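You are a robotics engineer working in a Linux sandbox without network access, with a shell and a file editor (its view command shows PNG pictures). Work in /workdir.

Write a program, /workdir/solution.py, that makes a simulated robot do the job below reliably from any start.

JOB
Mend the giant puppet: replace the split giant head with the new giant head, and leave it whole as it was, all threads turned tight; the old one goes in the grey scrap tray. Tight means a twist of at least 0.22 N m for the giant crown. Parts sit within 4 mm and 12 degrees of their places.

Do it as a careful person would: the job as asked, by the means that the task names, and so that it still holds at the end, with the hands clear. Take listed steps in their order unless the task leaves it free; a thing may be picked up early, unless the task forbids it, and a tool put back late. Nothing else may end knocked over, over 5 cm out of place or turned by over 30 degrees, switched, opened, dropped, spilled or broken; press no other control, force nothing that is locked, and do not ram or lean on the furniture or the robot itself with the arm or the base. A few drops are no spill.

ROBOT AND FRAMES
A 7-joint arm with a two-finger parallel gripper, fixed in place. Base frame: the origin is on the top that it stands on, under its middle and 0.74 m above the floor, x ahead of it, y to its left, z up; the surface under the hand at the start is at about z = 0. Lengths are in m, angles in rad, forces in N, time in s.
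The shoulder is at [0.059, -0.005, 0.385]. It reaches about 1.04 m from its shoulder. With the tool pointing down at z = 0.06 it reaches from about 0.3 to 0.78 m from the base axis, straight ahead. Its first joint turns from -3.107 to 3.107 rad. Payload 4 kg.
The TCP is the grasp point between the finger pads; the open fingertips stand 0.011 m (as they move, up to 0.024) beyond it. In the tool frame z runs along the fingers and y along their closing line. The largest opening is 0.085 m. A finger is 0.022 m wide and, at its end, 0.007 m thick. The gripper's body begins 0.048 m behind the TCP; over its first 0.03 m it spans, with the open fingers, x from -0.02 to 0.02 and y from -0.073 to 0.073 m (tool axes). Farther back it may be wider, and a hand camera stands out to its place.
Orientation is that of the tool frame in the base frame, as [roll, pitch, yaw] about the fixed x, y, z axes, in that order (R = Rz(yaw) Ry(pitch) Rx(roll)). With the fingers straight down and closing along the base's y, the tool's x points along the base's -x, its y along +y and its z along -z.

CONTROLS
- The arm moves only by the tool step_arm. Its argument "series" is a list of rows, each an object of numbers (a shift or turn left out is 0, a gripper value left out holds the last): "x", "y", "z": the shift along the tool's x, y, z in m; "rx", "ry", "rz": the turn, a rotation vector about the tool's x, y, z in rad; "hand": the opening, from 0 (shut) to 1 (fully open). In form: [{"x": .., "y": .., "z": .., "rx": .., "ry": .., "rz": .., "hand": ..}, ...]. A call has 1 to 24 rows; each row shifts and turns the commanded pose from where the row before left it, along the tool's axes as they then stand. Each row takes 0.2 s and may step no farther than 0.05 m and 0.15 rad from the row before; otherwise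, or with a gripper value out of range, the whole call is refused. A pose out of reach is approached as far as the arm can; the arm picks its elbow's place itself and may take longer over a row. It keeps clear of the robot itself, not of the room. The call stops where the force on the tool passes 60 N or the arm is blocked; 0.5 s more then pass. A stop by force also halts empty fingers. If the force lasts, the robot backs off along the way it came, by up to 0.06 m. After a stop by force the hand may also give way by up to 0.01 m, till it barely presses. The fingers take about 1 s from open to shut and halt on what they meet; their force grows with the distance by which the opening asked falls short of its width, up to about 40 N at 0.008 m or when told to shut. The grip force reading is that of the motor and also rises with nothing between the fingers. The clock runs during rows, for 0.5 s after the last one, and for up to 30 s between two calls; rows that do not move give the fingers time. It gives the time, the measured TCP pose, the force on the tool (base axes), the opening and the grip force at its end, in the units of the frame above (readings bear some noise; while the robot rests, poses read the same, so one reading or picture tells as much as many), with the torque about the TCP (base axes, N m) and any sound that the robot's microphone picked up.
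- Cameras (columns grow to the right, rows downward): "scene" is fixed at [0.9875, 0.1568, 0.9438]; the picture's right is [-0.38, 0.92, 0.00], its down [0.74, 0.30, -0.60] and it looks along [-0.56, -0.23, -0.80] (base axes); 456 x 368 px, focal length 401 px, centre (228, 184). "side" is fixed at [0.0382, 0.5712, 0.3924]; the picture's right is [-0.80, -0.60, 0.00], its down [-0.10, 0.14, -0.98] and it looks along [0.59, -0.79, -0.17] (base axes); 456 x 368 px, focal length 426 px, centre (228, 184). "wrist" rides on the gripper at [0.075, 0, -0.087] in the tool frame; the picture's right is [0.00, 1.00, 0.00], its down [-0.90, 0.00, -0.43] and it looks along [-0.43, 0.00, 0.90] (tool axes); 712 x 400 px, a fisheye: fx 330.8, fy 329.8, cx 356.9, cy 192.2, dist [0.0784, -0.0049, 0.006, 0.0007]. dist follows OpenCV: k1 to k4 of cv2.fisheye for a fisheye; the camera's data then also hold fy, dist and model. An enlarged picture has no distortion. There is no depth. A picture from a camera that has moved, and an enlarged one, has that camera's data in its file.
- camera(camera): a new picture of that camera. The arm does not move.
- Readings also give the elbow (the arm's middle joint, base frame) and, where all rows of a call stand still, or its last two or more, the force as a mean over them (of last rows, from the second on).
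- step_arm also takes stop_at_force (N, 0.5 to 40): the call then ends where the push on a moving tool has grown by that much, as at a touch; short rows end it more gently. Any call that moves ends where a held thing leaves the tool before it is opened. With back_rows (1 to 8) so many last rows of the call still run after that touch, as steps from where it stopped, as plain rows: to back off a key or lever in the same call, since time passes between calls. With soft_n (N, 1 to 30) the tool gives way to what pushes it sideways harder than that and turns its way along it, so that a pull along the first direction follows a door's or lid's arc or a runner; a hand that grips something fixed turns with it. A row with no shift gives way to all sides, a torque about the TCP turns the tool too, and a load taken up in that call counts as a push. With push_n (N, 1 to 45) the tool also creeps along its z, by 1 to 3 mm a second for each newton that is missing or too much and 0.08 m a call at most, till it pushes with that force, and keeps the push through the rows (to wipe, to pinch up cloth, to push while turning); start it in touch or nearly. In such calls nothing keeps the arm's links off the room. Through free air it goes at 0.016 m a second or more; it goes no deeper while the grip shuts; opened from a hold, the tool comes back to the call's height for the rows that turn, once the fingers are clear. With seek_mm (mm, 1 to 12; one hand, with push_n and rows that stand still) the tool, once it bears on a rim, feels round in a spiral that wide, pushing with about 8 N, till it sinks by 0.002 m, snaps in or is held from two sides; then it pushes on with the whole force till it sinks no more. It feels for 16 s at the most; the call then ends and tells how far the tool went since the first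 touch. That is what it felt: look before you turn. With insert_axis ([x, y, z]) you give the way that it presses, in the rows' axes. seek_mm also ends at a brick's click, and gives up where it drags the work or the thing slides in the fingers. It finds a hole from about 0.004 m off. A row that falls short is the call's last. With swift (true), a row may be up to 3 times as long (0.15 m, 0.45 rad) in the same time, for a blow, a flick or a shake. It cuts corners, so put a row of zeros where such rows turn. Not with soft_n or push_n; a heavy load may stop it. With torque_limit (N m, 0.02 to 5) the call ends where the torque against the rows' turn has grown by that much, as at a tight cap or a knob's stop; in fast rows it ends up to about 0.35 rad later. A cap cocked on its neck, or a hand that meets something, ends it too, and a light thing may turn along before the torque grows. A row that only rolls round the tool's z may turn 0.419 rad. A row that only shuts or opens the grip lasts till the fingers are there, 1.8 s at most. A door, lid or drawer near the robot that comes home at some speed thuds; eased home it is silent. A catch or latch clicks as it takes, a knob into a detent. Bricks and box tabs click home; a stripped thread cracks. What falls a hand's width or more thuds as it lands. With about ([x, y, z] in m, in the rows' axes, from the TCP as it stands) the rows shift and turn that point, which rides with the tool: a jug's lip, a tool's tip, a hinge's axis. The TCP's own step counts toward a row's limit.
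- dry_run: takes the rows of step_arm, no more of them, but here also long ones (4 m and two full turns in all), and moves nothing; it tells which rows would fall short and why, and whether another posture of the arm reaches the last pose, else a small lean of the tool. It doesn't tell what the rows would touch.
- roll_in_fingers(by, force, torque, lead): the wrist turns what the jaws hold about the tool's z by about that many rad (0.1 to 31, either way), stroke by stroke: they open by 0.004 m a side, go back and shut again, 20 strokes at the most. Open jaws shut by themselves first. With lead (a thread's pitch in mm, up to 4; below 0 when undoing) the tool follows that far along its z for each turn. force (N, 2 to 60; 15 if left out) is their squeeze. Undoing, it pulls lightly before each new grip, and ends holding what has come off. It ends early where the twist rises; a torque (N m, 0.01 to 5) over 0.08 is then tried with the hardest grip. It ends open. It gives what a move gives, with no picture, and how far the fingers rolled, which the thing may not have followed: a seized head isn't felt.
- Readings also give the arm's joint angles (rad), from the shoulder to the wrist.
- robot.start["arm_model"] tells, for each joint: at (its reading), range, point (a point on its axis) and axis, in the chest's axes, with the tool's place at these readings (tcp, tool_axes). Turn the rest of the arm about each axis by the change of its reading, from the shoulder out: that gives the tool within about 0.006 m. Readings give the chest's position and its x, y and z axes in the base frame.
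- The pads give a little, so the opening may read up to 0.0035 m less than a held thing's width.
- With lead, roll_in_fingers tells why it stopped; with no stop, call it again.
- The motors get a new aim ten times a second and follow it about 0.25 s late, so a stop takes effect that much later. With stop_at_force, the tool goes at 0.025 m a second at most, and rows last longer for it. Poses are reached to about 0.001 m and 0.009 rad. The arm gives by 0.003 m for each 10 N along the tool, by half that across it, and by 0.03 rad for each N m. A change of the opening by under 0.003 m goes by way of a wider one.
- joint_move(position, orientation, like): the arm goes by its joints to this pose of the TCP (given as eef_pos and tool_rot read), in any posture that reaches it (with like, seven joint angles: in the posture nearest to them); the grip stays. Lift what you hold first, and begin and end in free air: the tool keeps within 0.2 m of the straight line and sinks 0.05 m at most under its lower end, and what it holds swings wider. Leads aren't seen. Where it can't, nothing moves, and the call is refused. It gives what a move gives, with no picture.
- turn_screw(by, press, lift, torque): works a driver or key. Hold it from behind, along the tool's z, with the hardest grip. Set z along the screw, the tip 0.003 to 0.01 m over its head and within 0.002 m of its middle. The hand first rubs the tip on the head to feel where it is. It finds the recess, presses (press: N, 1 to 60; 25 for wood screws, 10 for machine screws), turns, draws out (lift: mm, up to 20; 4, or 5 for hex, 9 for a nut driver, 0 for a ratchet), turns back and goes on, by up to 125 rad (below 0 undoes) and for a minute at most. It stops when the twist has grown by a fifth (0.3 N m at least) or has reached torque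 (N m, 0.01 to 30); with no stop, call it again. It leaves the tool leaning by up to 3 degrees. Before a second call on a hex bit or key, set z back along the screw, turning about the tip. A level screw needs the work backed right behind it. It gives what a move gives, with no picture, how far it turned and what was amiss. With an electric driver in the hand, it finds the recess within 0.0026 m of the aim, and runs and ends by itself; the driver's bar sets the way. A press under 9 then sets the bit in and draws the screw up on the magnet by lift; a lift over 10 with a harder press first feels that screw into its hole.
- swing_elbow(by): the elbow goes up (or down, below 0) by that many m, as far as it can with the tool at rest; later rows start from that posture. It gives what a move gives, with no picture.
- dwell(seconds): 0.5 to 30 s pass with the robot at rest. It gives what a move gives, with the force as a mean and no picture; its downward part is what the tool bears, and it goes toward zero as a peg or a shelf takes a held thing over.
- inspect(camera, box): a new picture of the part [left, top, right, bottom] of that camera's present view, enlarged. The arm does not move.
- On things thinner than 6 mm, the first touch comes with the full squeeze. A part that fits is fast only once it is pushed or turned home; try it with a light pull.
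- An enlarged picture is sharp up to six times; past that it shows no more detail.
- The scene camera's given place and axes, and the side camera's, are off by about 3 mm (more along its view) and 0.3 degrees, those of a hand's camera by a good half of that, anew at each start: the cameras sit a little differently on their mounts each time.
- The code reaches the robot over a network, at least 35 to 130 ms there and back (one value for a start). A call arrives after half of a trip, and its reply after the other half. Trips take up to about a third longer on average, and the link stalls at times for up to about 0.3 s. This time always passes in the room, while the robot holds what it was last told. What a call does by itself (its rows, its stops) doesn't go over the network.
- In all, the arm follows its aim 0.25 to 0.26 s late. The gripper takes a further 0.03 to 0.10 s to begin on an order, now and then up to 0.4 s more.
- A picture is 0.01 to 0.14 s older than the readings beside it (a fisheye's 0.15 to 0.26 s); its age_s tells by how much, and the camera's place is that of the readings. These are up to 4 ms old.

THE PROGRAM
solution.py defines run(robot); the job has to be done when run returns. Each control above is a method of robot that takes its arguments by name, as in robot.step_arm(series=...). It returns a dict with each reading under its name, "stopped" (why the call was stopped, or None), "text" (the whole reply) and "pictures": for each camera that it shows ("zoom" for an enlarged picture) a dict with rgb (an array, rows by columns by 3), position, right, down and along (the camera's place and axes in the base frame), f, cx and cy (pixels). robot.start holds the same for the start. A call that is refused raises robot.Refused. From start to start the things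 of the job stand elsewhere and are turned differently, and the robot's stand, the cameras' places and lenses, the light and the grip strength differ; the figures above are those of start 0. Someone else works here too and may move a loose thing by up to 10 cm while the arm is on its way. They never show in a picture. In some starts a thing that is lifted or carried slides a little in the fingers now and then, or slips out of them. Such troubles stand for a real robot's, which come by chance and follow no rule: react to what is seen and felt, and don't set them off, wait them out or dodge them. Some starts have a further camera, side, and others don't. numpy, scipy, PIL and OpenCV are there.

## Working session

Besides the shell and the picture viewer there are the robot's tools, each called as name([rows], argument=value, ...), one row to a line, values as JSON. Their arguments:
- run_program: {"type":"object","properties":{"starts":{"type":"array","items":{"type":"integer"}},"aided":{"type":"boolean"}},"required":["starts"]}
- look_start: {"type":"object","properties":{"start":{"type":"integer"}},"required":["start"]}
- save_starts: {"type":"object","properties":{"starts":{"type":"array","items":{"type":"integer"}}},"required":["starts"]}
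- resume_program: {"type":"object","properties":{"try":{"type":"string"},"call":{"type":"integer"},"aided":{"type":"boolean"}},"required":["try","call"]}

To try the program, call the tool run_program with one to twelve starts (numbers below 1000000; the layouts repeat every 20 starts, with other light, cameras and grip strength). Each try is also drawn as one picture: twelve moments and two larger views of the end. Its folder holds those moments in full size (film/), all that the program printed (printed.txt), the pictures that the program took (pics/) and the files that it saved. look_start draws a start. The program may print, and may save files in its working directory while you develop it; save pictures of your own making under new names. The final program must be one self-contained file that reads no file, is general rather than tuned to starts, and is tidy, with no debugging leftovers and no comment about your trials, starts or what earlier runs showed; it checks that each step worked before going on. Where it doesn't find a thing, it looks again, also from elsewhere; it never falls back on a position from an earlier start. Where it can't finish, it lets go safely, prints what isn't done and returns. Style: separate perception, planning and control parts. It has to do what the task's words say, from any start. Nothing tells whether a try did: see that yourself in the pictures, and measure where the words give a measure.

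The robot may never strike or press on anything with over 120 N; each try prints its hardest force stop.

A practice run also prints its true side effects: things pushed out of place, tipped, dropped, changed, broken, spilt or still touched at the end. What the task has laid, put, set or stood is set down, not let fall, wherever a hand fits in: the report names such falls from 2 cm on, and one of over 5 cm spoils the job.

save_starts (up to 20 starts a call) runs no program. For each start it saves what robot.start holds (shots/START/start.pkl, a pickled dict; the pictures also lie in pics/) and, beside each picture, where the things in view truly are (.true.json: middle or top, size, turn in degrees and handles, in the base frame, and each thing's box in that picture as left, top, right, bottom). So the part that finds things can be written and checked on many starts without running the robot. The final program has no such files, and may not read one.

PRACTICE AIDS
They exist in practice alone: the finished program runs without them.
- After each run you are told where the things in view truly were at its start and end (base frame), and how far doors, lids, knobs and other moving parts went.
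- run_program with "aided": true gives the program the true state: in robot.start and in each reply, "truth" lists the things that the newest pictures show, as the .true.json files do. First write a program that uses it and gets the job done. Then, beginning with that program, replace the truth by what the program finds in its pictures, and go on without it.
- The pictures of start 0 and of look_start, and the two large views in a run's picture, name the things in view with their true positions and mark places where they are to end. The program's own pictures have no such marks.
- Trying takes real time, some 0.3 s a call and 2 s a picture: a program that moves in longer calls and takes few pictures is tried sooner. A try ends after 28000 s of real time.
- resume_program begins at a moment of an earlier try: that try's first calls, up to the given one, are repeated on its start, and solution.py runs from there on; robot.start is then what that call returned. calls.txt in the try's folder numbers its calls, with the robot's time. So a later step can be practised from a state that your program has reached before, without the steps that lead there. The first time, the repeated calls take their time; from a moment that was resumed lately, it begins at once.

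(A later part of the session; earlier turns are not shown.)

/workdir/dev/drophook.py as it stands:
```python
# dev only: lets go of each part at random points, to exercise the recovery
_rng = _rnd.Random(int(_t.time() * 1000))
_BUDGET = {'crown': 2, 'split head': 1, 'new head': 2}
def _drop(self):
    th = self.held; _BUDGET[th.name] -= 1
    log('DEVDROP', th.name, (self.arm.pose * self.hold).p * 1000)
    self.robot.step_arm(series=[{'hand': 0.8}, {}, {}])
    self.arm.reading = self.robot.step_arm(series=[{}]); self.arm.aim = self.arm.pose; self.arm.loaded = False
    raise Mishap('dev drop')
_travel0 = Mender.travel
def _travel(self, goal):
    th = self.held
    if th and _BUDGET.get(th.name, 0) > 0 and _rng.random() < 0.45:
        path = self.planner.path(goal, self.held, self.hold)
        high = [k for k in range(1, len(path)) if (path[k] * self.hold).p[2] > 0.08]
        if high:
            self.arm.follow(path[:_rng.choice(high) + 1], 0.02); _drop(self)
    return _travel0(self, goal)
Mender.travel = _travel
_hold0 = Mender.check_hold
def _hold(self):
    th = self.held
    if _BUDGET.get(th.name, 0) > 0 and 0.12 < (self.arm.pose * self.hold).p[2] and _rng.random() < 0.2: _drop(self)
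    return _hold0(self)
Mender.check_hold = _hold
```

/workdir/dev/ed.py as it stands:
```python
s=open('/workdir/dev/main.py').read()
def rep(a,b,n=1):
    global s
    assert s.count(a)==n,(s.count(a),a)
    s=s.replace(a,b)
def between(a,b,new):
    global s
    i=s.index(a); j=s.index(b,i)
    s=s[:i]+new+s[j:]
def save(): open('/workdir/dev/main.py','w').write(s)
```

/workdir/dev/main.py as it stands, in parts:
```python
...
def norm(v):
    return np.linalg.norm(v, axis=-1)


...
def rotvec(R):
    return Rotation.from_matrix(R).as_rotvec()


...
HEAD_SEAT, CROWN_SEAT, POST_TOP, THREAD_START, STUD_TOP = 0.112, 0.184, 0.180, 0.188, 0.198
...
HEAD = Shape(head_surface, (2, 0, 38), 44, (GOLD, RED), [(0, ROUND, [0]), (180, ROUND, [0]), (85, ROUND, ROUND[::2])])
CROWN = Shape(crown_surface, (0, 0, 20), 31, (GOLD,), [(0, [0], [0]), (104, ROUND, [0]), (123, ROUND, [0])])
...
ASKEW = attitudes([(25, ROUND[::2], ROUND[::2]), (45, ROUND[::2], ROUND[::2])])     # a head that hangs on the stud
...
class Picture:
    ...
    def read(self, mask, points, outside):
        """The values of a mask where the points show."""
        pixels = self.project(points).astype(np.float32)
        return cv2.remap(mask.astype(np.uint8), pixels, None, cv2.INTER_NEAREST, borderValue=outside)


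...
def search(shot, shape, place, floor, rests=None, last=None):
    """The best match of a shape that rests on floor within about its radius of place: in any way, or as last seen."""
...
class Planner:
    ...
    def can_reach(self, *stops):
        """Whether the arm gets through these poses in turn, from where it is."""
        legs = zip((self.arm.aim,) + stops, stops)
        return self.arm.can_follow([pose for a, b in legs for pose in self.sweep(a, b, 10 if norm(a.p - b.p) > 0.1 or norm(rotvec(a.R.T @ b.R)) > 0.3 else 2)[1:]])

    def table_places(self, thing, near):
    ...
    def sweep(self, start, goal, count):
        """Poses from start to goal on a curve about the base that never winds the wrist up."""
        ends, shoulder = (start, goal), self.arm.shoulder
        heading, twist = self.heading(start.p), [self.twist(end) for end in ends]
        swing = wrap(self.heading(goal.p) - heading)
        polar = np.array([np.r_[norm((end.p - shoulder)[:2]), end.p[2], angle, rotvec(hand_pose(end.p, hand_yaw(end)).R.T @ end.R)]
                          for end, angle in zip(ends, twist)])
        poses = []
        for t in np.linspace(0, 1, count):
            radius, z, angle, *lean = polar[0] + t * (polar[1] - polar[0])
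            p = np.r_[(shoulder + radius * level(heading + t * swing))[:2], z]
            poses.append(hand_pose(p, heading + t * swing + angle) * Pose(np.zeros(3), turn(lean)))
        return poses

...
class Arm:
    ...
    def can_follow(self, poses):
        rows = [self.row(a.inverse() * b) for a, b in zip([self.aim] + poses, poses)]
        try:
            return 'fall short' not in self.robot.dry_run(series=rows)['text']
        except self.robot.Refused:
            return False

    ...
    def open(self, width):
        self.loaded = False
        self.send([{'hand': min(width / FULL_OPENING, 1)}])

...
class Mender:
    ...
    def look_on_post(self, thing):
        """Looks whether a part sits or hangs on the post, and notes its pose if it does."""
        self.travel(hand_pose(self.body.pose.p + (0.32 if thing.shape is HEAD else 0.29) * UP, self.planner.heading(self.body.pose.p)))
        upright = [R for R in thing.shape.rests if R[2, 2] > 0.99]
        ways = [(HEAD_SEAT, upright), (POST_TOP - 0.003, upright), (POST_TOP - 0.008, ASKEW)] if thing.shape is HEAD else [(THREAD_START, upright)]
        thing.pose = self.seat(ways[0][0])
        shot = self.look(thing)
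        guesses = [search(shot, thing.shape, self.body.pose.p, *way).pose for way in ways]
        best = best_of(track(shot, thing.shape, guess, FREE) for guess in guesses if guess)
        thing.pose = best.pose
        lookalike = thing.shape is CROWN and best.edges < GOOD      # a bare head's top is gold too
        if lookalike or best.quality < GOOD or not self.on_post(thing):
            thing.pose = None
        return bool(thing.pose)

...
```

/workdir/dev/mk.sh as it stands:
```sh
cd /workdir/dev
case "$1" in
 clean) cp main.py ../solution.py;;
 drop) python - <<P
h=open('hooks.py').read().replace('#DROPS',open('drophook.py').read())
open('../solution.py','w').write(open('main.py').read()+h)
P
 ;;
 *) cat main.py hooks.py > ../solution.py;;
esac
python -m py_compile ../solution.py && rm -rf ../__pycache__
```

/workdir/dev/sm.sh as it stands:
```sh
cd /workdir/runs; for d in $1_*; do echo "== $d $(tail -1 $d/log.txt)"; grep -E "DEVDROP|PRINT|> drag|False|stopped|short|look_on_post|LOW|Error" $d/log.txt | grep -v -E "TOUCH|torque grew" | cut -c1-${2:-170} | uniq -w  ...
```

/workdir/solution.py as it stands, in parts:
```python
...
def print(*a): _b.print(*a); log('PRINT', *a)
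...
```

run_program(starts=[75,79,63,45,47,48,49,50], aided=true)

```text
start 75: the program ran to its end; ended at 827 s after 544 calls; force stops 0; side effects: none; picture: runs/025_start75/film.png
truly, at the start (base frame, m): new giant head middle [0.122, -0.235, 0.036], turned -142.0 degrees; giant crown middle [0.195, -0.402, 0.208], turned 126.0 degrees; split giant head middle [0.198, -0.4, 0.148], turned 126.0 degrees; grey scrap tray top [0.386, -0.593, 0.004], turned 123.0 degrees
truly, at the end (base frame, m): new giant head middle [0.198, -0.4, 0.148], turned 126.0 degrees; giant crown middle [0.195, -0.402, 0.208], turned -51.0 degrees; split giant head middle [0.39, -0.595, 0.032], turned 138.0 degrees; grey scrap tray top [0.388, -0.596, 0.004], turned 124.0 degrees
Trying again: dev drop.
Trying again: dev drop.
Trying again: dev drop.
The crown is tight at 0.41 N m.
The puppet is mended.

start 79: the program ran to its end; ended at 775 s after 524 calls; force stops 0; side effects: none; picture: runs/025_start79/film.png
truly, at the start (base frame, m): new giant head middle [0.265, -0.175, 0.036], turned -180.0 degrees; giant crown middle [0.387, -0.253, 0.208], turned 171.0 degrees; split giant head middle [0.387, -0.249, 0.148], turned 171.0 degrees; grey scrap tray top [0.639, -0.35, 0.004], turned 162.0 degrees
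truly, at the end (base frame, m): new giant head middle [0.387, -0.249, 0.148], turned 171.0 degrees; giant crown middle [0.387, -0.253, 0.208], turned -104.0 degrees; split giant head middle [0.638, -0.35, 0.04], turned -114.0 degrees; grey scrap tray top [0.639, -0.35, 0.004], turned 162.0 degrees
Trying again: dev drop.
Trying again: dev drop.
Trying again: dev drop.
The crown is tight at 0.37 N m.
The puppet is mended.

start 63: the simulator could not run this start; take another

start 45: the program ran to its end; ended at 742 s after 503 calls; force stops 0; side effects: none; picture: runs/025_start45/film.png
truly, at the start (base frame, m): new giant head middle [0.564, -0.124, 0.036], turned 160.0 degrees; giant crown middle [0.493, -0.288, 0.208], turned 171.0 degrees; split giant head middle [0.494, -0.284, 0.148], turned 171.0 degrees; grey scrap tray top [0.745, -0.338, 0.004], turned -176.0 degrees; giant leaflet middle [0.45, -0.553, 0.133], turned 171.0 degrees
truly, at the end (base frame, m): new giant head middle [0.494, -0.284, 0.148], turned 170.0 degrees; giant crown middle [0.493, -0.288, 0.208], turned -99.0 degrees; split giant head middle [0.743, -0.335, 0.04], turned -114.0 degrees; grey scrap tray top [0.745, -0.338, 0.004], turned -176.0 degrees
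Trying again: dev drop.
Trying again: dev drop.
Trying again: dev drop.
Trying again: dev drop.
The crown is tight at 0.36 N m.
The puppet is mended.

start 47: the simulator could not run this start; take another

start 48: the simulator could not run this start; take another

start 49: the program ran to its end; ended at 695 s after 467 calls; force stops 0; side effects: none; picture: runs/025_start49/film.png
truly, at the start (base frame, m): new giant head middle [0.323, -0.123, 0.036], turned 100.0 degrees; giant crown middle [0.422, -0.217, 0.208], turned 171.0 degrees; split giant head middle [0.423, -0.214, 0.148], turned 171.0 degrees; grey scrap tray top [0.648, -0.131, 0.004], turned -173.0 degrees; giant leaflet middle [0.379, -0.482, 0.133], turned 171.0 degrees
truly, at the end (base frame, m): new giant head middle [0.423, -0.213, 0.148], turned 170.0 degrees; giant crown middle [0.422, -0.217, 0.208], turned 10.0 degrees; split giant head middle [0.648, -0.128, 0.04], turned -99.0 degrees; grey scrap tray top [0.648, -0.131, 0.004], turned -173.0 degrees
Trying again: dev drop.
Trying again: dev drop.
The crown is tight at 0.37 N m.
The puppet is mended.

start 50: the program ran to its end; ended at 363 s after 228 calls; force stops 0; side effects: giant crown on the floor; picture: runs/025_start50/film.png
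truly, at the start (base frame, m): new giant head middle [0.368, -0.113, 0.036], turned 35.0 degrees; giant crown middle [0.493, -0.217, 0.208], turned 171.0 degrees; split giant head middle [0.494, -0.214, 0.148], turned 171.0 degrees; grey scrap tray top [0.773, -0.182, 0.004], turned -169.0 degrees; blue paint tin middle [0.347, 0.131, 0.025], turned 175.0 degrees
truly, at the end (base frame, m): new giant head middle [0.368, -0.113, 0.036], turned 35.0 degrees; giant crown middle [0.534, 0.164, -0.716], turned -122.0 degrees; split giant head middle [0.494, -0.214, 0.148], turned 171.0 degrees; grey scrap tray top [0.773, -0.182, 0.004], turned -169.0 degrees
Trying again: dev drop.
Not done: taking the crown off (the crown is nowhere to be seen); putting the split head in the tray (an earlier step failed); mounting the new head (an earlier step failed); screwing the crown on (an earlier step failed).
```

```bash
cd /workdir; ls -d runs/025_*; for s in 63 47 48; do ls runs/025_start$s 2>/dev/null | head; tail -3 runs/025_start$s/log.txt 2>/dev/null | cut -c1-200; done; sh dev/sm.sh 025 190; grep -h -B2 -A2 DEVDROP runs/020_start29/log.txt runs/025_start50/log.txt | cut -c1-170; df -h /workdir /tmp; free -m
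```

```text
runs/025_start45
runs/025_start47
runs/025_start48
runs/025_start49
runs/025_start50
runs/025_start63
runs/025_start75
runs/025_start79
log.txt
pics
printed.txt
solution.py
   < set_on_stud(crown)  [ 144.6 -452.4  188.2] tilt 1 err [-0.6 -0.3  0.2] truetilt 0  cpu 6.3
   > tighten(crown) #508 t=830
     > screw_down(crown) #508 t=830
log.txt
pics
printed.txt
solution.py
     > screw_down(crown) #461 t=736
        #548 [0.4933, -0.359, 0.2085] F [1.7, 0.8, 0.9] T -0.06 w 0.0429 stopped in row 15: the torque grew by the amount asked
     < screw_down(crown)  [ 493.1 -359.   184.2] tilt 0 err [ 0.1 -0.   0.2] truetilt 0  cpu 0.5
log.txt
pics
printed.txt
solution.py
   < tighten(crown) 0.36 [ 144.2 -451.8  184. ] tilt 0 err [-0.8  0.2  0. ] truetilt 0  cpu 0.5
   - observe(crown) True [ 144.4 -452.   184. ] tilt 0 err [-0.6  0.1  0. ] truetilt 0 q 0.92 0.57 cpu 0.6
PRINT The crown is tight at 0.36 N m.
== 025_start45 END clock 742.5 calls 503 cpu 126.865759845 min elbow 0.5149 j3 1.548 offset [ 0.1 -1.2 -0.4]
DEVDROP crown [ 446.1 -214.2  200.3]
PRINT Trying again: dev drop.
   - look_on_post(crown) False pose None q 0.69 0.90 cpu 0.8
   - look_on_post(split head) True [ 492.3 -288.9  111.2] tilt 0 err [-1.  -0.5 -0.9] truetilt 0 dyaw 0 q 0.54 0.92 cpu 5.8
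DEVDROP split head [ 492.6 -288.6  203.9]
PRINT Trying again: dev drop.
   - look_on_post(split head) True [ 492.2 -288.3  110.8] tilt 0 err [-0.1  0.1 -1.2] truetilt 0 dyaw 0 q 0.53 0.92 cpu 6.2
DEVDROP new head [ 491.8 -287.3  201.3]
PRINT Trying again: dev drop.
   - look_on_post(new head) True [ 492.1 -288.3  111. ] tilt 1 err [-0.9 -0.  -1. ] truetilt 0 dyaw 0 q 0.55 0.92 cpu 5.4
DEVDROP crown [ 491.8 -288.5  201.2]
PRINT Trying again: dev drop.
   - look_on_post(crown) True [ 492.2 -287.9  188.8] tilt 2 err [-0.2 -0.2  0.8] truetilt 0 q 0.93 0.56 cpu 0.8
PRINT The crown is tight at 0.36 N m.
PRINT The puppet is mended.
== 025_start47      < screw_down(crown)  [ 493.1 -359.   184.2] tilt 0 err [ 0.1 -0.   0.2] truetilt 0  cpu 0.5
   - look_on_post(split head) True [ 492.9 -359.5  110.1] tilt 0 err [-0.4 -0.1 -2. ] truetilt 0 dyaw 0 q 0.52 0.93 cpu 5.6
DEVDROP split head [ 570.2 -385.   148.2]
PRINT Trying again: dev drop.
   - look_on_post(split head) False pose None q 0.84 0.71 cpu 3.2
      #234 LOW ELBOW step_arm [0.457, -0.1304, 0.4193] tcp [0.7611, -0.4324, 0.0423] q [-0.3, 1.48, 0.384, 0.522, 0.169, 0.826, -1.129]
      #235 LOW ELBOW step_arm [0.4591, -0.1289, 0.4225] tcp [0.7615, -0.4323, 0.0434] q [-0.298, 1.478, 0.384, 0.525, 0.169, 0.824, -1.129]
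      #236 LOW ELBOW step_arm [0.4591, -0.1289, 0.4225] tcp [0.7615, -0.4322, 0.0433] q [-0.298, 1.478, 0.384, 0.525, 0.169, 0.824, -1.129]
      #237 LOW ELBOW step_arm [0.4589, -0.1313, 0.4245] tcp [0.7615, -0.4322, 0.0433] q [-0.298, 1.478, 0.384, 0.525, 0.169, 0.824, -1.129]
      #238 LOW ELBOW step_arm [0.4616, -0.1285, 0.4202] tcp [0.7604, -0.4324, 0.0425] q [-0.298, 1.482, 0.387, 0.518, 0.169, 0.831, -1.138]
      #239 LOW ELBOW step_arm [0.4616, -0.1285, 0.4202] tcp [0.7604, -0.4324, 0.0424] q [-0.298, 1.482, 0.387, 0.518, 0.169, 0.831, -1.138]
      #242 LOW ELBOW step_arm [0.4616, -0.1285, 0.4202] tcp [0.7604, -0.4323, 0.0425] q [-0.298, 1.482, 0.387, 0.52, 0.169, 0.831, -1.138]
   > drag(split head) #242 t=377
      #243 LOW ELBOW step_arm [0.4618, -0.129, 0.42] tcp [0.7607, -0.4326, 0.046] q [-0.3, 1.477, 0.386, 0.518, 0.169, 0.836, -1.134]
      #283 [0.5332, -0.2776, 0.1459] F [0.4, 0.1, 0.7] T -0.03 w 0.0002 stopped in row 17: the held thing left the tool
PRINT Trying again: it slipped out of the fingers.
   - look_on_post(new head) False pose None q 0.95 0.87 cpu 2.9
DEVDROP crown [ 492.9 -359.2  201.4]
PRINT Trying again: dev drop.
   - look_on_post(crown) True [ 493.2 -358.6  188.3] tilt 1 err [ 0.  -0.   0.3] truetilt 0 q 0.92 0.57 cpu 0.7
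== 025_start48 PRINT The crown is tight at 0.36 N m.
   - look_on_post(split head) True [ 143.8 -452.5  110.8] tilt 0 err [-0.6  0.1 -1.2] truetilt 0 dyaw 0 q 0.52 0.92 cpu 5.9
DEVDROP new head [ 108.1 -358.   109.7]
PRINT Trying again: dev drop.
   - look_on_post(new head) False pose None q 0.80 0.89 cpu 3.3
DEVDROP new head [ 144.1 -451.1  182.5]
PRINT Trying again: dev drop.
   - look_on_post(new head) True [ 143.5 -451.5  111.5] tilt 1 err [-0.7  0.9 -0.5] truetilt 0 dyaw 0 q 0.56 0.92 cpu 5.6
PRINT The crown is tight at 0.36 N m.
== 025_start49 END clock 694.7 calls 467 cpu 109.278650127 min elbow 0.508 j3 1.695 offset [ 0.2 -0.5 -3.8]
DEVDROP crown [456.4 -93.3  94.4]
PRINT Trying again: dev drop.
   - look_on_post(crown) False pose None q 0.76 0.75 cpu 0.8
   - look_on_post(split head) True [ 421.7 -217.4  110.6] tilt 1 err [-0.5  1.1 -1.4] truetilt 0 dyaw 0 q 0.53 0.91 cpu 5.9
DEVDROP crown [ 422.6 -217.1  200. ]
PRINT Trying again: dev drop.
   - look_on_post(crown) True [ 422.2 -216.8  188.7] tilt 0 err [ 0.2 -0.   0.7] truetilt 0 q 0.95 0.55 cpu 0.8
PRINT The crown is tight at 0.37 N m.
PRINT The puppet is mended.
== 025_start50 END clock 363.4 calls 228 cpu 74.527013775 min elbow 0.6023 j3 1.269 offset [-0.9  1.1 -1.2]
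DEVDROP crown [ 498.2 -182.2  216.4]
PRINT Trying again: dev drop.
   - look_on_post(crown) False pose None q 0.72 0.88 cpu 0.8
PRINT Not done: taking the crown off (the crown is nowhere to be seen); putting the split head in the tray (an earlier step failed); mounting the new head (an earlier step failed); screwing 
== 025_start63      > screw_down(crown) #508 t=830
DEVDROP crown [ 142.1 -453.5  204.9]
PRINT Trying again: dev drop.
   - look_on_post(crown) True [ 141.9 -451.6  194.5] tilt 33 err [-0.7  0.7 -1.3] truetilt 32 q 0.85 0.68 cpu 0.8
DEVDROP crown [ 143.8 -452.5  193.8]
PRINT Trying again: dev drop.
   - look_on_post(crown) True [ 144.6 -452.8  188.6] tilt 0 err [-0.6 -0.8  0.6] truetilt 0 q 0.90 0.59 cpu 0.9
   - look_on_post(split head) True [ 143.5 -453.1  110.5] tilt 1 err [-0.7 -0.4 -1.6] truetilt 0 dyaw -0 q 0.52 0.92 cpu 6.0
DEVDROP split head [ 143.6 -451.8  205. ]
PRINT Trying again: dev drop.
   - look_on_post(split head) True [ 143.8 -453.3  110.5] tilt 0 err [-0.5  0.2 -1.6] truetilt 0 dyaw -0 q 0.50 0.92 cpu 5.6
DEVDROP new head [ 144.4 -453.1  202.5]
PRINT Trying again: dev drop.
   - look_on_post(new head) False pose None q 0.82 0.97 cpu 2.9
DEVDROP new head [ 145.3 -453.2  212.5]
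PRINT Trying again: dev drop.
   - look_on_post(new head) True [ 143.1 -453.2  111.4] tilt 1 err [-0.9 -0.7 -0.7] truetilt 0 dyaw 1 q 0.53 0.92 cpu 4.1
== 025_start75 END clock 827.4 calls 544 cpu 159.39181185 min elbow 0.4812 j3 1.785 offset [ 0.   0.  -1.2]
DEVDROP crown [ 195.2 -402.9  193.1]
PRINT Trying again: dev drop.
   - look_on_post(crown) True [ 195.  -402.6  187.9] tilt 0 err [-0.2 -0.5 -0.1] truetilt 0 q 0.94 0.55 cpu 0.8
   - look_on_post(split head) True [ 193.9 -402.8  110.9] tilt 1 err [-0.3 -0.1 -1.2] truetilt 0 dyaw -0 q 0.52 0.92 cpu 6.2
DEVDROP split head [ 246.4 -465.1  142.9]
PRINT Trying again: dev drop.
   - look_on_post(split head) False pose None q 0.80 0.99 cpu 3.3
DEVDROP crown [ 194.3 -402.3  212.8]
PRINT Trying again: dev drop.
   - look_on_post(crown) True [ 194.9 -402.4  188. ] tilt 0 err [-0.2 -0.5  0. ] truetilt 0 q 0.94 0.55 cpu 0.8
PRINT The crown is tight at 0.41 N m.
PRINT The puppet is mended.
== 025_start79 END clock 775.2 calls 524 cpu 107.179168903 min elbow 0.4816 j3 1.789 offset [-1.9 -0.9  0.8]
DEVDROP crown [ 385.8 -253.1  204.3]
PRINT Trying again: dev drop.
   - look_on_post(crown) True [ 386.8 -253.1  188. ] tilt 1 err [ 0.  -0.3 -0. ] truetilt 0 q 0.95 0.52 cpu 0.8
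   - look_on_post(split head) True [ 387.  -253.8  110.3] tilt 0 err [ 0.6 -0.3 -1.7] truetilt 0 dyaw 0 q 0.54 0.92 cpu 6.1
DEVDROP new head [ 387.8 -252.4  182.6]
PRINT Trying again: dev drop.
   - look_on_post(new head) True [ 386.7 -254.1  110.8] tilt 1 err [ 0.6 -0.6 -1.3] truetilt 0 dyaw 0 q 0.57 0.92 cpu 5.3
DEVDROP crown [ 387.3 -253.7  201. ]
PRINT Trying again: dev drop.
   - look_on_post(crown) True [ 387.6 -253.2  188.4] tilt 0 err [ 0.4 -0.2  0.4] truetilt 0 q 0.95 0.55 cpu 0.9
PRINT The crown is tight at 0.37 N m.
PRINT The puppet is mended.
   > set_aside(crown) #149 t=187
     - place(crown) -> [420. -20.   0.] tilt 0.00 [ 421.9 -217.4  203.9] tilt 1 err [-0.8 -0.5 -0.1] truetilt 0  cpu 0.1
DEVDROP crown [ 429.1 -178.3  214.6]
      #152 [0.4299, -0.1783, 0.2392] F [0.6, 0.4, -0.6] T 0.0 w 0.0674 heard: thud, thud, thud
      #153 [0.4299, -0.1783, 0.2392] F [-0.8, 0.3, 0.0] T -0.03 w 0.0674 heard: thud
--
   > set_aside(crown) #149 t=194
     - place(crown) -> [500. -60.   0.] tilt 0.00 [ 491.6 -218.7  203.8] tilt 1 err [-0.3 -0.2 -1.2] truetilt 1  cpu 0.1
DEVDROP crown [ 498.2 -182.2  216.4]
      #152 [0.4993, -0.1819, 0.2419] F [-0.2, -0.5, 0.7] T 0.01 w 0.0689 heard: thud, thud
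PRINT Trying again: dev drop.
Filesystem      Size  Used Avail Use% Mounted on
/dev/vda        252G   14G   68G  18% /
/dev/vda        252G   14G   68G  18% /
               total        used        free      shared  buff/cache   available
Mem:            3987         378        3358          13         489        3608
Swap:              0           0           0
```

View /workdir/runs/025_start50/film.png

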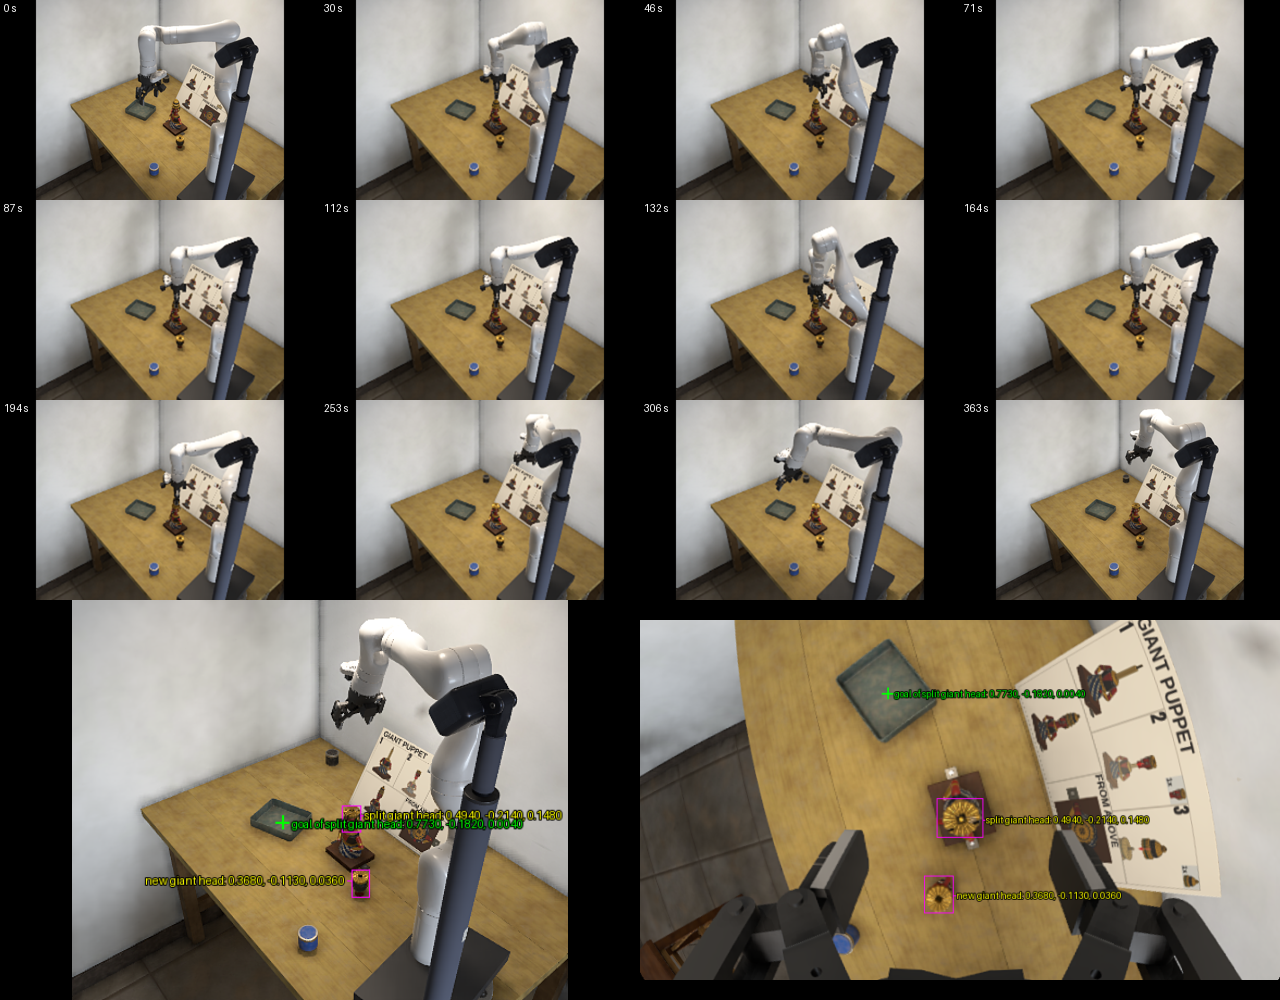

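```bash
cd /workdir/dev; cat > e35.py <<'EOF'
from ed import *
rep('''        ways = [(HEAD_SEAT, upright), (POST_TOP - 0.003, upright), (POST_TOP - 0.008, ASKEW)] if thing.shape is HEAD else [(THREAD_START, upright)]
''', '''        ways = {CROWN: [(THREAD_START, upright)],
                HEAD: [(HEAD_SEAT, upright), (POST_TOP - 0.003, upright), (POST_TOP - 0.008, ASKEW)]}[thing.shape]
''')
rep('''        legs = zip((self.arm.aim,) + stops, stops)
        return self.arm.can_follow([pose for a, b in legs for pose in self.sweep(a, b, 10 if norm(a.p - b.p) > 0.1 or norm(rotvec(a.R.T @ b.R)) > 0.3 else 2)[1:]])
''', '''        poses = []
        for a, b in zip((self.arm.aim,) + stops, stops):
            long = norm(a.p - b.p) > 0.1 or norm(rotvec(a.R.T @ b.R)) > 0.3
            poses += self.sweep(a, b, 10 if long else 2)[1:]
        return self.arm.can_follow(poses)
''')
save()
EOF
python e35.py; awk 'length>132 {print FILENAME": "FNR": "length}' main.py; python - <<'EOF'
import ast,re
src=open('/workdir/dev/main.py').read(); t=ast.parse(src)
names=[n.name for n in ast.walk(t) if isinstance(n,(ast.FunctionDef,ast.ClassDef))]+[x.id for n in t.body if isinstance(n,ast.Assign) for tg in n.targets for x in ast.walk(tg) if isinstance(x,ast.Name)]
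print('unused:',[n for n in set(names) if len(re.findall(r'\b'+n+r'\b',src))<2])
print([ (i+1,l) for i,l in enumerate(src.split('\n')) if re.search(r'truth|debug|trial|open\(\'|pickle|TODO|start \d',l)])
EOF
sh mk.sh clean; cmp main.py ../solution.py && wc -l ../solution.py
```

```text
main.py: 969: 133
main.py: 1252: 135
main.py: 1387: 139
unused: ['__mul__', '__call__']
[]
1700 ../solution.py
```

run_program(starts=[1000,1001,1002,1003,1004,1005,1006,1007,1008,1009])

```text
start 1000: the program ran to its end; ended at 624 s after 425 calls; force stops 0; side effects: none; picture: runs/026_start1000/film.png
truly, at the start (base frame, m): new giant head middle [0.43, 0.019, 0.036], turned -143.0 degrees; giant crown middle [0.493, -0.147, 0.208], turned 171.0 degrees; split giant head middle [0.494, -0.143, 0.148], turned 171.0 degrees; grey scrap tray top [0.744, -0.198, 0.004], turned 171.0 degrees; blue paint tin middle [0.347, 0.202, 0.025], turned 175.0 degrees
truly, at the end (base frame, m): new giant head middle [0.493, -0.142, 0.148], turned 171.0 degrees; giant crown middle [0.493, -0.147, 0.208], turned -140.0 degrees; split giant head middle [0.745, -0.197, 0.04], turned -99.0 degrees; grey scrap tray top [0.744, -0.198, 0.004], turned 171.0 degrees
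The crown is tight at 0.42 N m.
The puppet is mended.

start 1001: the program ran to its end; ended at 779 s after 547 calls; force stops 0; side effects: none; picture: runs/026_start1001/film.png
truly, at the start (base frame, m): new giant head middle [0.279, -0.204, 0.036], turned 142.0 degrees; giant crown middle [0.493, -0.217, 0.208], turned 171.0 degrees; split giant head middle [0.494, -0.214, 0.148], turned 171.0 degrees; grey scrap tray top [0.737, -0.223, 0.004], turned 148.0 degrees
truly, at the end (base frame, m): new giant head middle [0.493, -0.214, 0.148], turned 171.0 degrees; giant crown middle [0.493, -0.217, 0.208], turned -147.0 degrees; split giant head middle [0.735, -0.222, 0.04], turned -114.0 degrees; grey scrap tray top [0.737, -0.223, 0.004], turned 148.0 degrees
The crown is tight at 0.37 N m.
The puppet is mended.

start 1002: the program ran to its end; ended at 1067 s after 574 calls; force stops 0; side effects: none; picture: runs/026_start1002/film.png
truly, at the start (base frame, m): new giant head middle [0.268, -0.159, 0.036], turned -30.0 degrees; giant crown middle [0.422, -0.217, 0.208], turned 171.0 degrees; split giant head middle [0.423, -0.214, 0.148], turned 171.0 degrees; grey scrap tray top [0.684, -0.196, 0.004], turned 166.0 degrees; blue paint tin middle [0.276, 0.131, 0.025], turned 175.0 degrees
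truly, at the end (base frame, m): new giant head middle [0.268, -0.159, 0.036], turned -30.0 degrees; giant crown middle [0.42, -0.06, 0.024], turned -178.0 degrees; split giant head middle [0.682, -0.194, 0.04], turned -99.0 degrees; grey scrap tray top [0.684, -0.196, 0.004], turned 166.0 degrees
Trying again: the new head could not be gripped.
Trying again: the new head could not be gripped.
Trying again: the new head could not be gripped.
Trying again: the new head could not be gripped.
Trying again: the new head could not be gripped.
Trying again: the new head could not be gripped.
Trying again: the new head could not be gripped.
Not done: mounting the new head (the new head could not be gripped); screwing the crown on (the new head is not on).

start 1003: the program ran to its end; ended at 627 s after 440 calls; force stops 0; side effects: none; picture: runs/026_start1003/film.png
truly, at the start (base frame, m): new giant head middle [0.136, -0.23, 0.036], turned -153.0 degrees; giant crown middle [0.145, -0.452, 0.208], turned 126.0 degrees; split giant head middle [0.148, -0.45, 0.148], turned 126.0 degrees; grey scrap tray top [0.259, -0.682, 0.004], turned 131.0 degrees
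truly, at the end (base frame, m): new giant head middle [0.148, -0.45, 0.148], turned 125.0 degrees; giant crown middle [0.145, -0.452, 0.208], turned 172.0 degrees; split giant head middle [0.257, -0.68, 0.04], turned -159.0 degrees; grey scrap tray top [0.259, -0.682, 0.004], turned 131.0 degrees
The crown is tight at 0.37 N m.
The puppet is mended.

start 1004: the program ran to its end; ended at 626 s after 422 calls; force stops 0; side effects: none; picture: runs/026_start1004/film.png
truly, at the start (base frame, m): new giant head middle [0.528, -0.082, 0.036], turned 121.0 degrees; giant crown middle [0.493, -0.217, 0.208], turned 171.0 degrees; split giant head middle [0.494, -0.214, 0.148], turned 171.0 degrees; grey scrap tray top [0.71, -0.19, 0.004], turned -150.0 degrees; giant leaflet middle [0.442, -0.475, 0.133], turned 169.0 degrees
truly, at the end (base frame, m): new giant head middle [0.494, -0.213, 0.148], turned 171.0 degrees; giant crown middle [0.493, -0.217, 0.208], turned -141.0 degrees; split giant head middle [0.71, -0.188, 0.04], turned -99.0 degrees; grey scrap tray top [0.71, -0.19, 0.004], turned -150.0 degrees
The crown is tight at 0.37 N m.
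The puppet is mended.

start 1005: the program ran to its end; ended at 607 s after 426 calls; force stops 0; side effects: none; picture: runs/026_start1005/film.png
truly, at the start (base frame, m): new giant head middle [0.564, -0.124, 0.036], turned 160.0 degrees; giant crown middle [0.493, -0.288, 0.208], turned 171.0 degrees; split giant head middle [0.494, -0.284, 0.148], turned 171.0 degrees; grey scrap tray top [0.745, -0.338, 0.004], turned -176.0 degrees; giant leaflet middle [0.45, -0.553, 0.133], turned 171.0 degrees
truly, at the end (base frame, m): new giant head middle [0.493, -0.284, 0.148], turned 171.0 degrees; giant crown middle [0.493, -0.288, 0.208], turned -128.0 degrees; split giant head middle [0.744, -0.339, 0.04], turned -114.0 degrees; grey scrap tray top [0.745, -0.338, 0.004], turned -176.0 degrees
The crown is tight at 0.37 N m.
The puppet is mended.

start 1006: the program ran to its end; ended at 419 s after 278 calls; force stops 0; side effects: none; picture: runs/026_start1006/film.png
truly, at the start (base frame, m): new giant head middle [0.252, -0.141, 0.036], turned 122.0 degrees; giant crown middle [0.422, -0.359, 0.208], turned 171.0 degrees; split giant head middle [0.423, -0.355, 0.148], turned 171.0 degrees; grey scrap tray top [0.696, -0.3, 0.004], turned 138.0 degrees
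truly, at the end (base frame, m): new giant head middle [0.423, -0.355, 0.148], turned 171.0 degrees; giant crown middle [0.42, -0.181, 0.024], turned -179.0 degrees; split giant head middle [0.698, -0.297, 0.04], turned -114.0 degrees; grey scrap tray top [0.696, -0.3, 0.004], turned 138.0 degrees
Not done: screwing the crown on (the crown lies where the hand cannot get at it).

start 1007: the program ran to its end; ended at 719 s after 500 calls; force stops 0; side effects: none; picture: runs/026_start1007/film.png
truly, at the start (base frame, m): new giant head middle [0.549, -0.232, 0.036], turned -10.0 degrees; giant crown middle [0.493, -0.359, 0.208], turned 171.0 degrees; split giant head middle [0.494, -0.355, 0.148], turned 171.0 degrees; grey scrap tray top [0.746, -0.416, 0.004], turned -167.0 degrees
truly, at the end (base frame, m): new giant head middle [0.493, -0.355, 0.148], turned 171.0 degrees; giant crown middle [0.493, -0.359, 0.208], turned -131.0 degrees; split giant head middle [0.744, -0.415, 0.04], turned -115.0 degrees; grey scrap tray top [0.746, -0.416, 0.004], turned -167.0 degrees
Trying again: it slipped out of the fingers.
The crown is tight at 0.40 N m.
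The puppet is mended.

start 1008: the program ran to its end; ended at 668 s after 467 calls; force stops 0; side effects: none; picture: runs/026_start1008/film.png
truly, at the start (base frame, m): new giant head middle [0.082, -0.245, 0.036], turned 66.0 degrees; giant crown middle [0.145, -0.452, 0.208], turned 126.0 degrees; split giant head middle [0.148, -0.45, 0.148], turned 126.0 degrees; grey scrap tray top [0.374, -0.607, 0.004], turned 95.0 degrees; giant leaflet middle [-0.074, -0.609, 0.133], turned 126.0 degrees
truly, at the end (base frame, m): new giant head middle [0.147, -0.45, 0.148], turned 126.0 degrees; giant crown middle [0.145, -0.452, 0.208], turned 170.0 degrees; split giant head middle [0.375, -0.605, 0.04], turned -159.0 degrees; grey scrap tray top [0.374, -0.607, 0.004], turned 95.0 degrees
The crown is tight at 0.37 N m.
The puppet is mended.

start 1009: the program ran to its end; ended at 616 s after 433 calls; force stops 0; side effects: none; picture: runs/026_start1009/film.png
truly, at the start (base frame, m): new giant head middle [0.323, -0.123, 0.036], turned 100.0 degrees; giant crown middle [0.422, -0.217, 0.208], turned 171.0 degrees; split giant head middle [0.423, -0.214, 0.148], turned 171.0 degrees; grey scrap tray top [0.648, -0.131, 0.004], turned -173.0 degrees; giant leaflet middle [0.379, -0.482, 0.133], turned 171.0 degrees
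truly, at the end (base frame, m): new giant head middle [0.423, -0.213, 0.148], turned 171.0 degrees; giant crown middle [0.422, -0.217, 0.208], turned -116.0 degrees; split giant head middle [0.646, -0.128, 0.04], turned -99.0 degrees; grey scrap tray top [0.648, -0.131, 0.004], turned -173.0 degrees
Trying again: it slipped out of the fingers.
The crown is tight at 0.40 N m.
The puppet is mended.
```

```bash
cd /workdir; ls; ls runs | tail -30; ls dev; cat dev/mk.sh; wc -l dev/main.py
```

```text
dev
pics
runs
shots
solution.py
start0
020_start44
021_start40
021_start41
022_start41
023_start40
023_start41
024_start42
024_start43
024_start46
024_start51
024_start55
024_start59
025_start45
025_start47
025_start48
025_start49
025_start50
025_start63
025_start75
025_start79
026_start1000
026_start1001
026_start1002
026_start1003
026_start1004
026_start1005
026_start1006
026_start1007
026_start1008
026_start1009
aided.py
ba.pkl
ba.py
base.py
drophook.py
drops.py
ds.py
e.py
e30.py
e31.py
e32.py
e33.py
e34.py
e35.py
ed.py
exp1.py
exp_t.py
g1.py
g2.py
g3.py
g4.py
g5.py
g6.py
geo.py
hooks.py
log.txt
lying.pkl
m.png
m2.png
main.py
main_v1.py
main_v2.py
main_v3.py
mk.sh
mont.py
o1.txt
o2.txt
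o3.txt
off.pkl
ov.py
ov_scene.png
ov_side.png
ov_wrist.png
pr.sh
see.py
sm.sh
t1.py
t10.py
t11.py
t12.py
t13.py
t14.py
t15.py
t16.py
t2.py
t3.py
t4.py
t5.py
t6.py
t7.py
t8.py
t9.py
tru.py
v1.py
v2.py
v3.py
v4.py
v5.py
v6.py
v7.py
wear.pkl
cd /workdir/dev
case "$1" in
 clean) cp main.py ../solution.py;;
 drop) python - <<P
h=open('hooks.py').read().replace('#DROPS',open('drophook.py').read())
open('../solution.py','w').write(open('main.py').read()+h)
P
 ;;
 *) cat main.py hooks.py > ../solution.py;;
esac
python -m py_compile ../solution.py && rm -rf ../__pycache__
1700 dev/main.py
```

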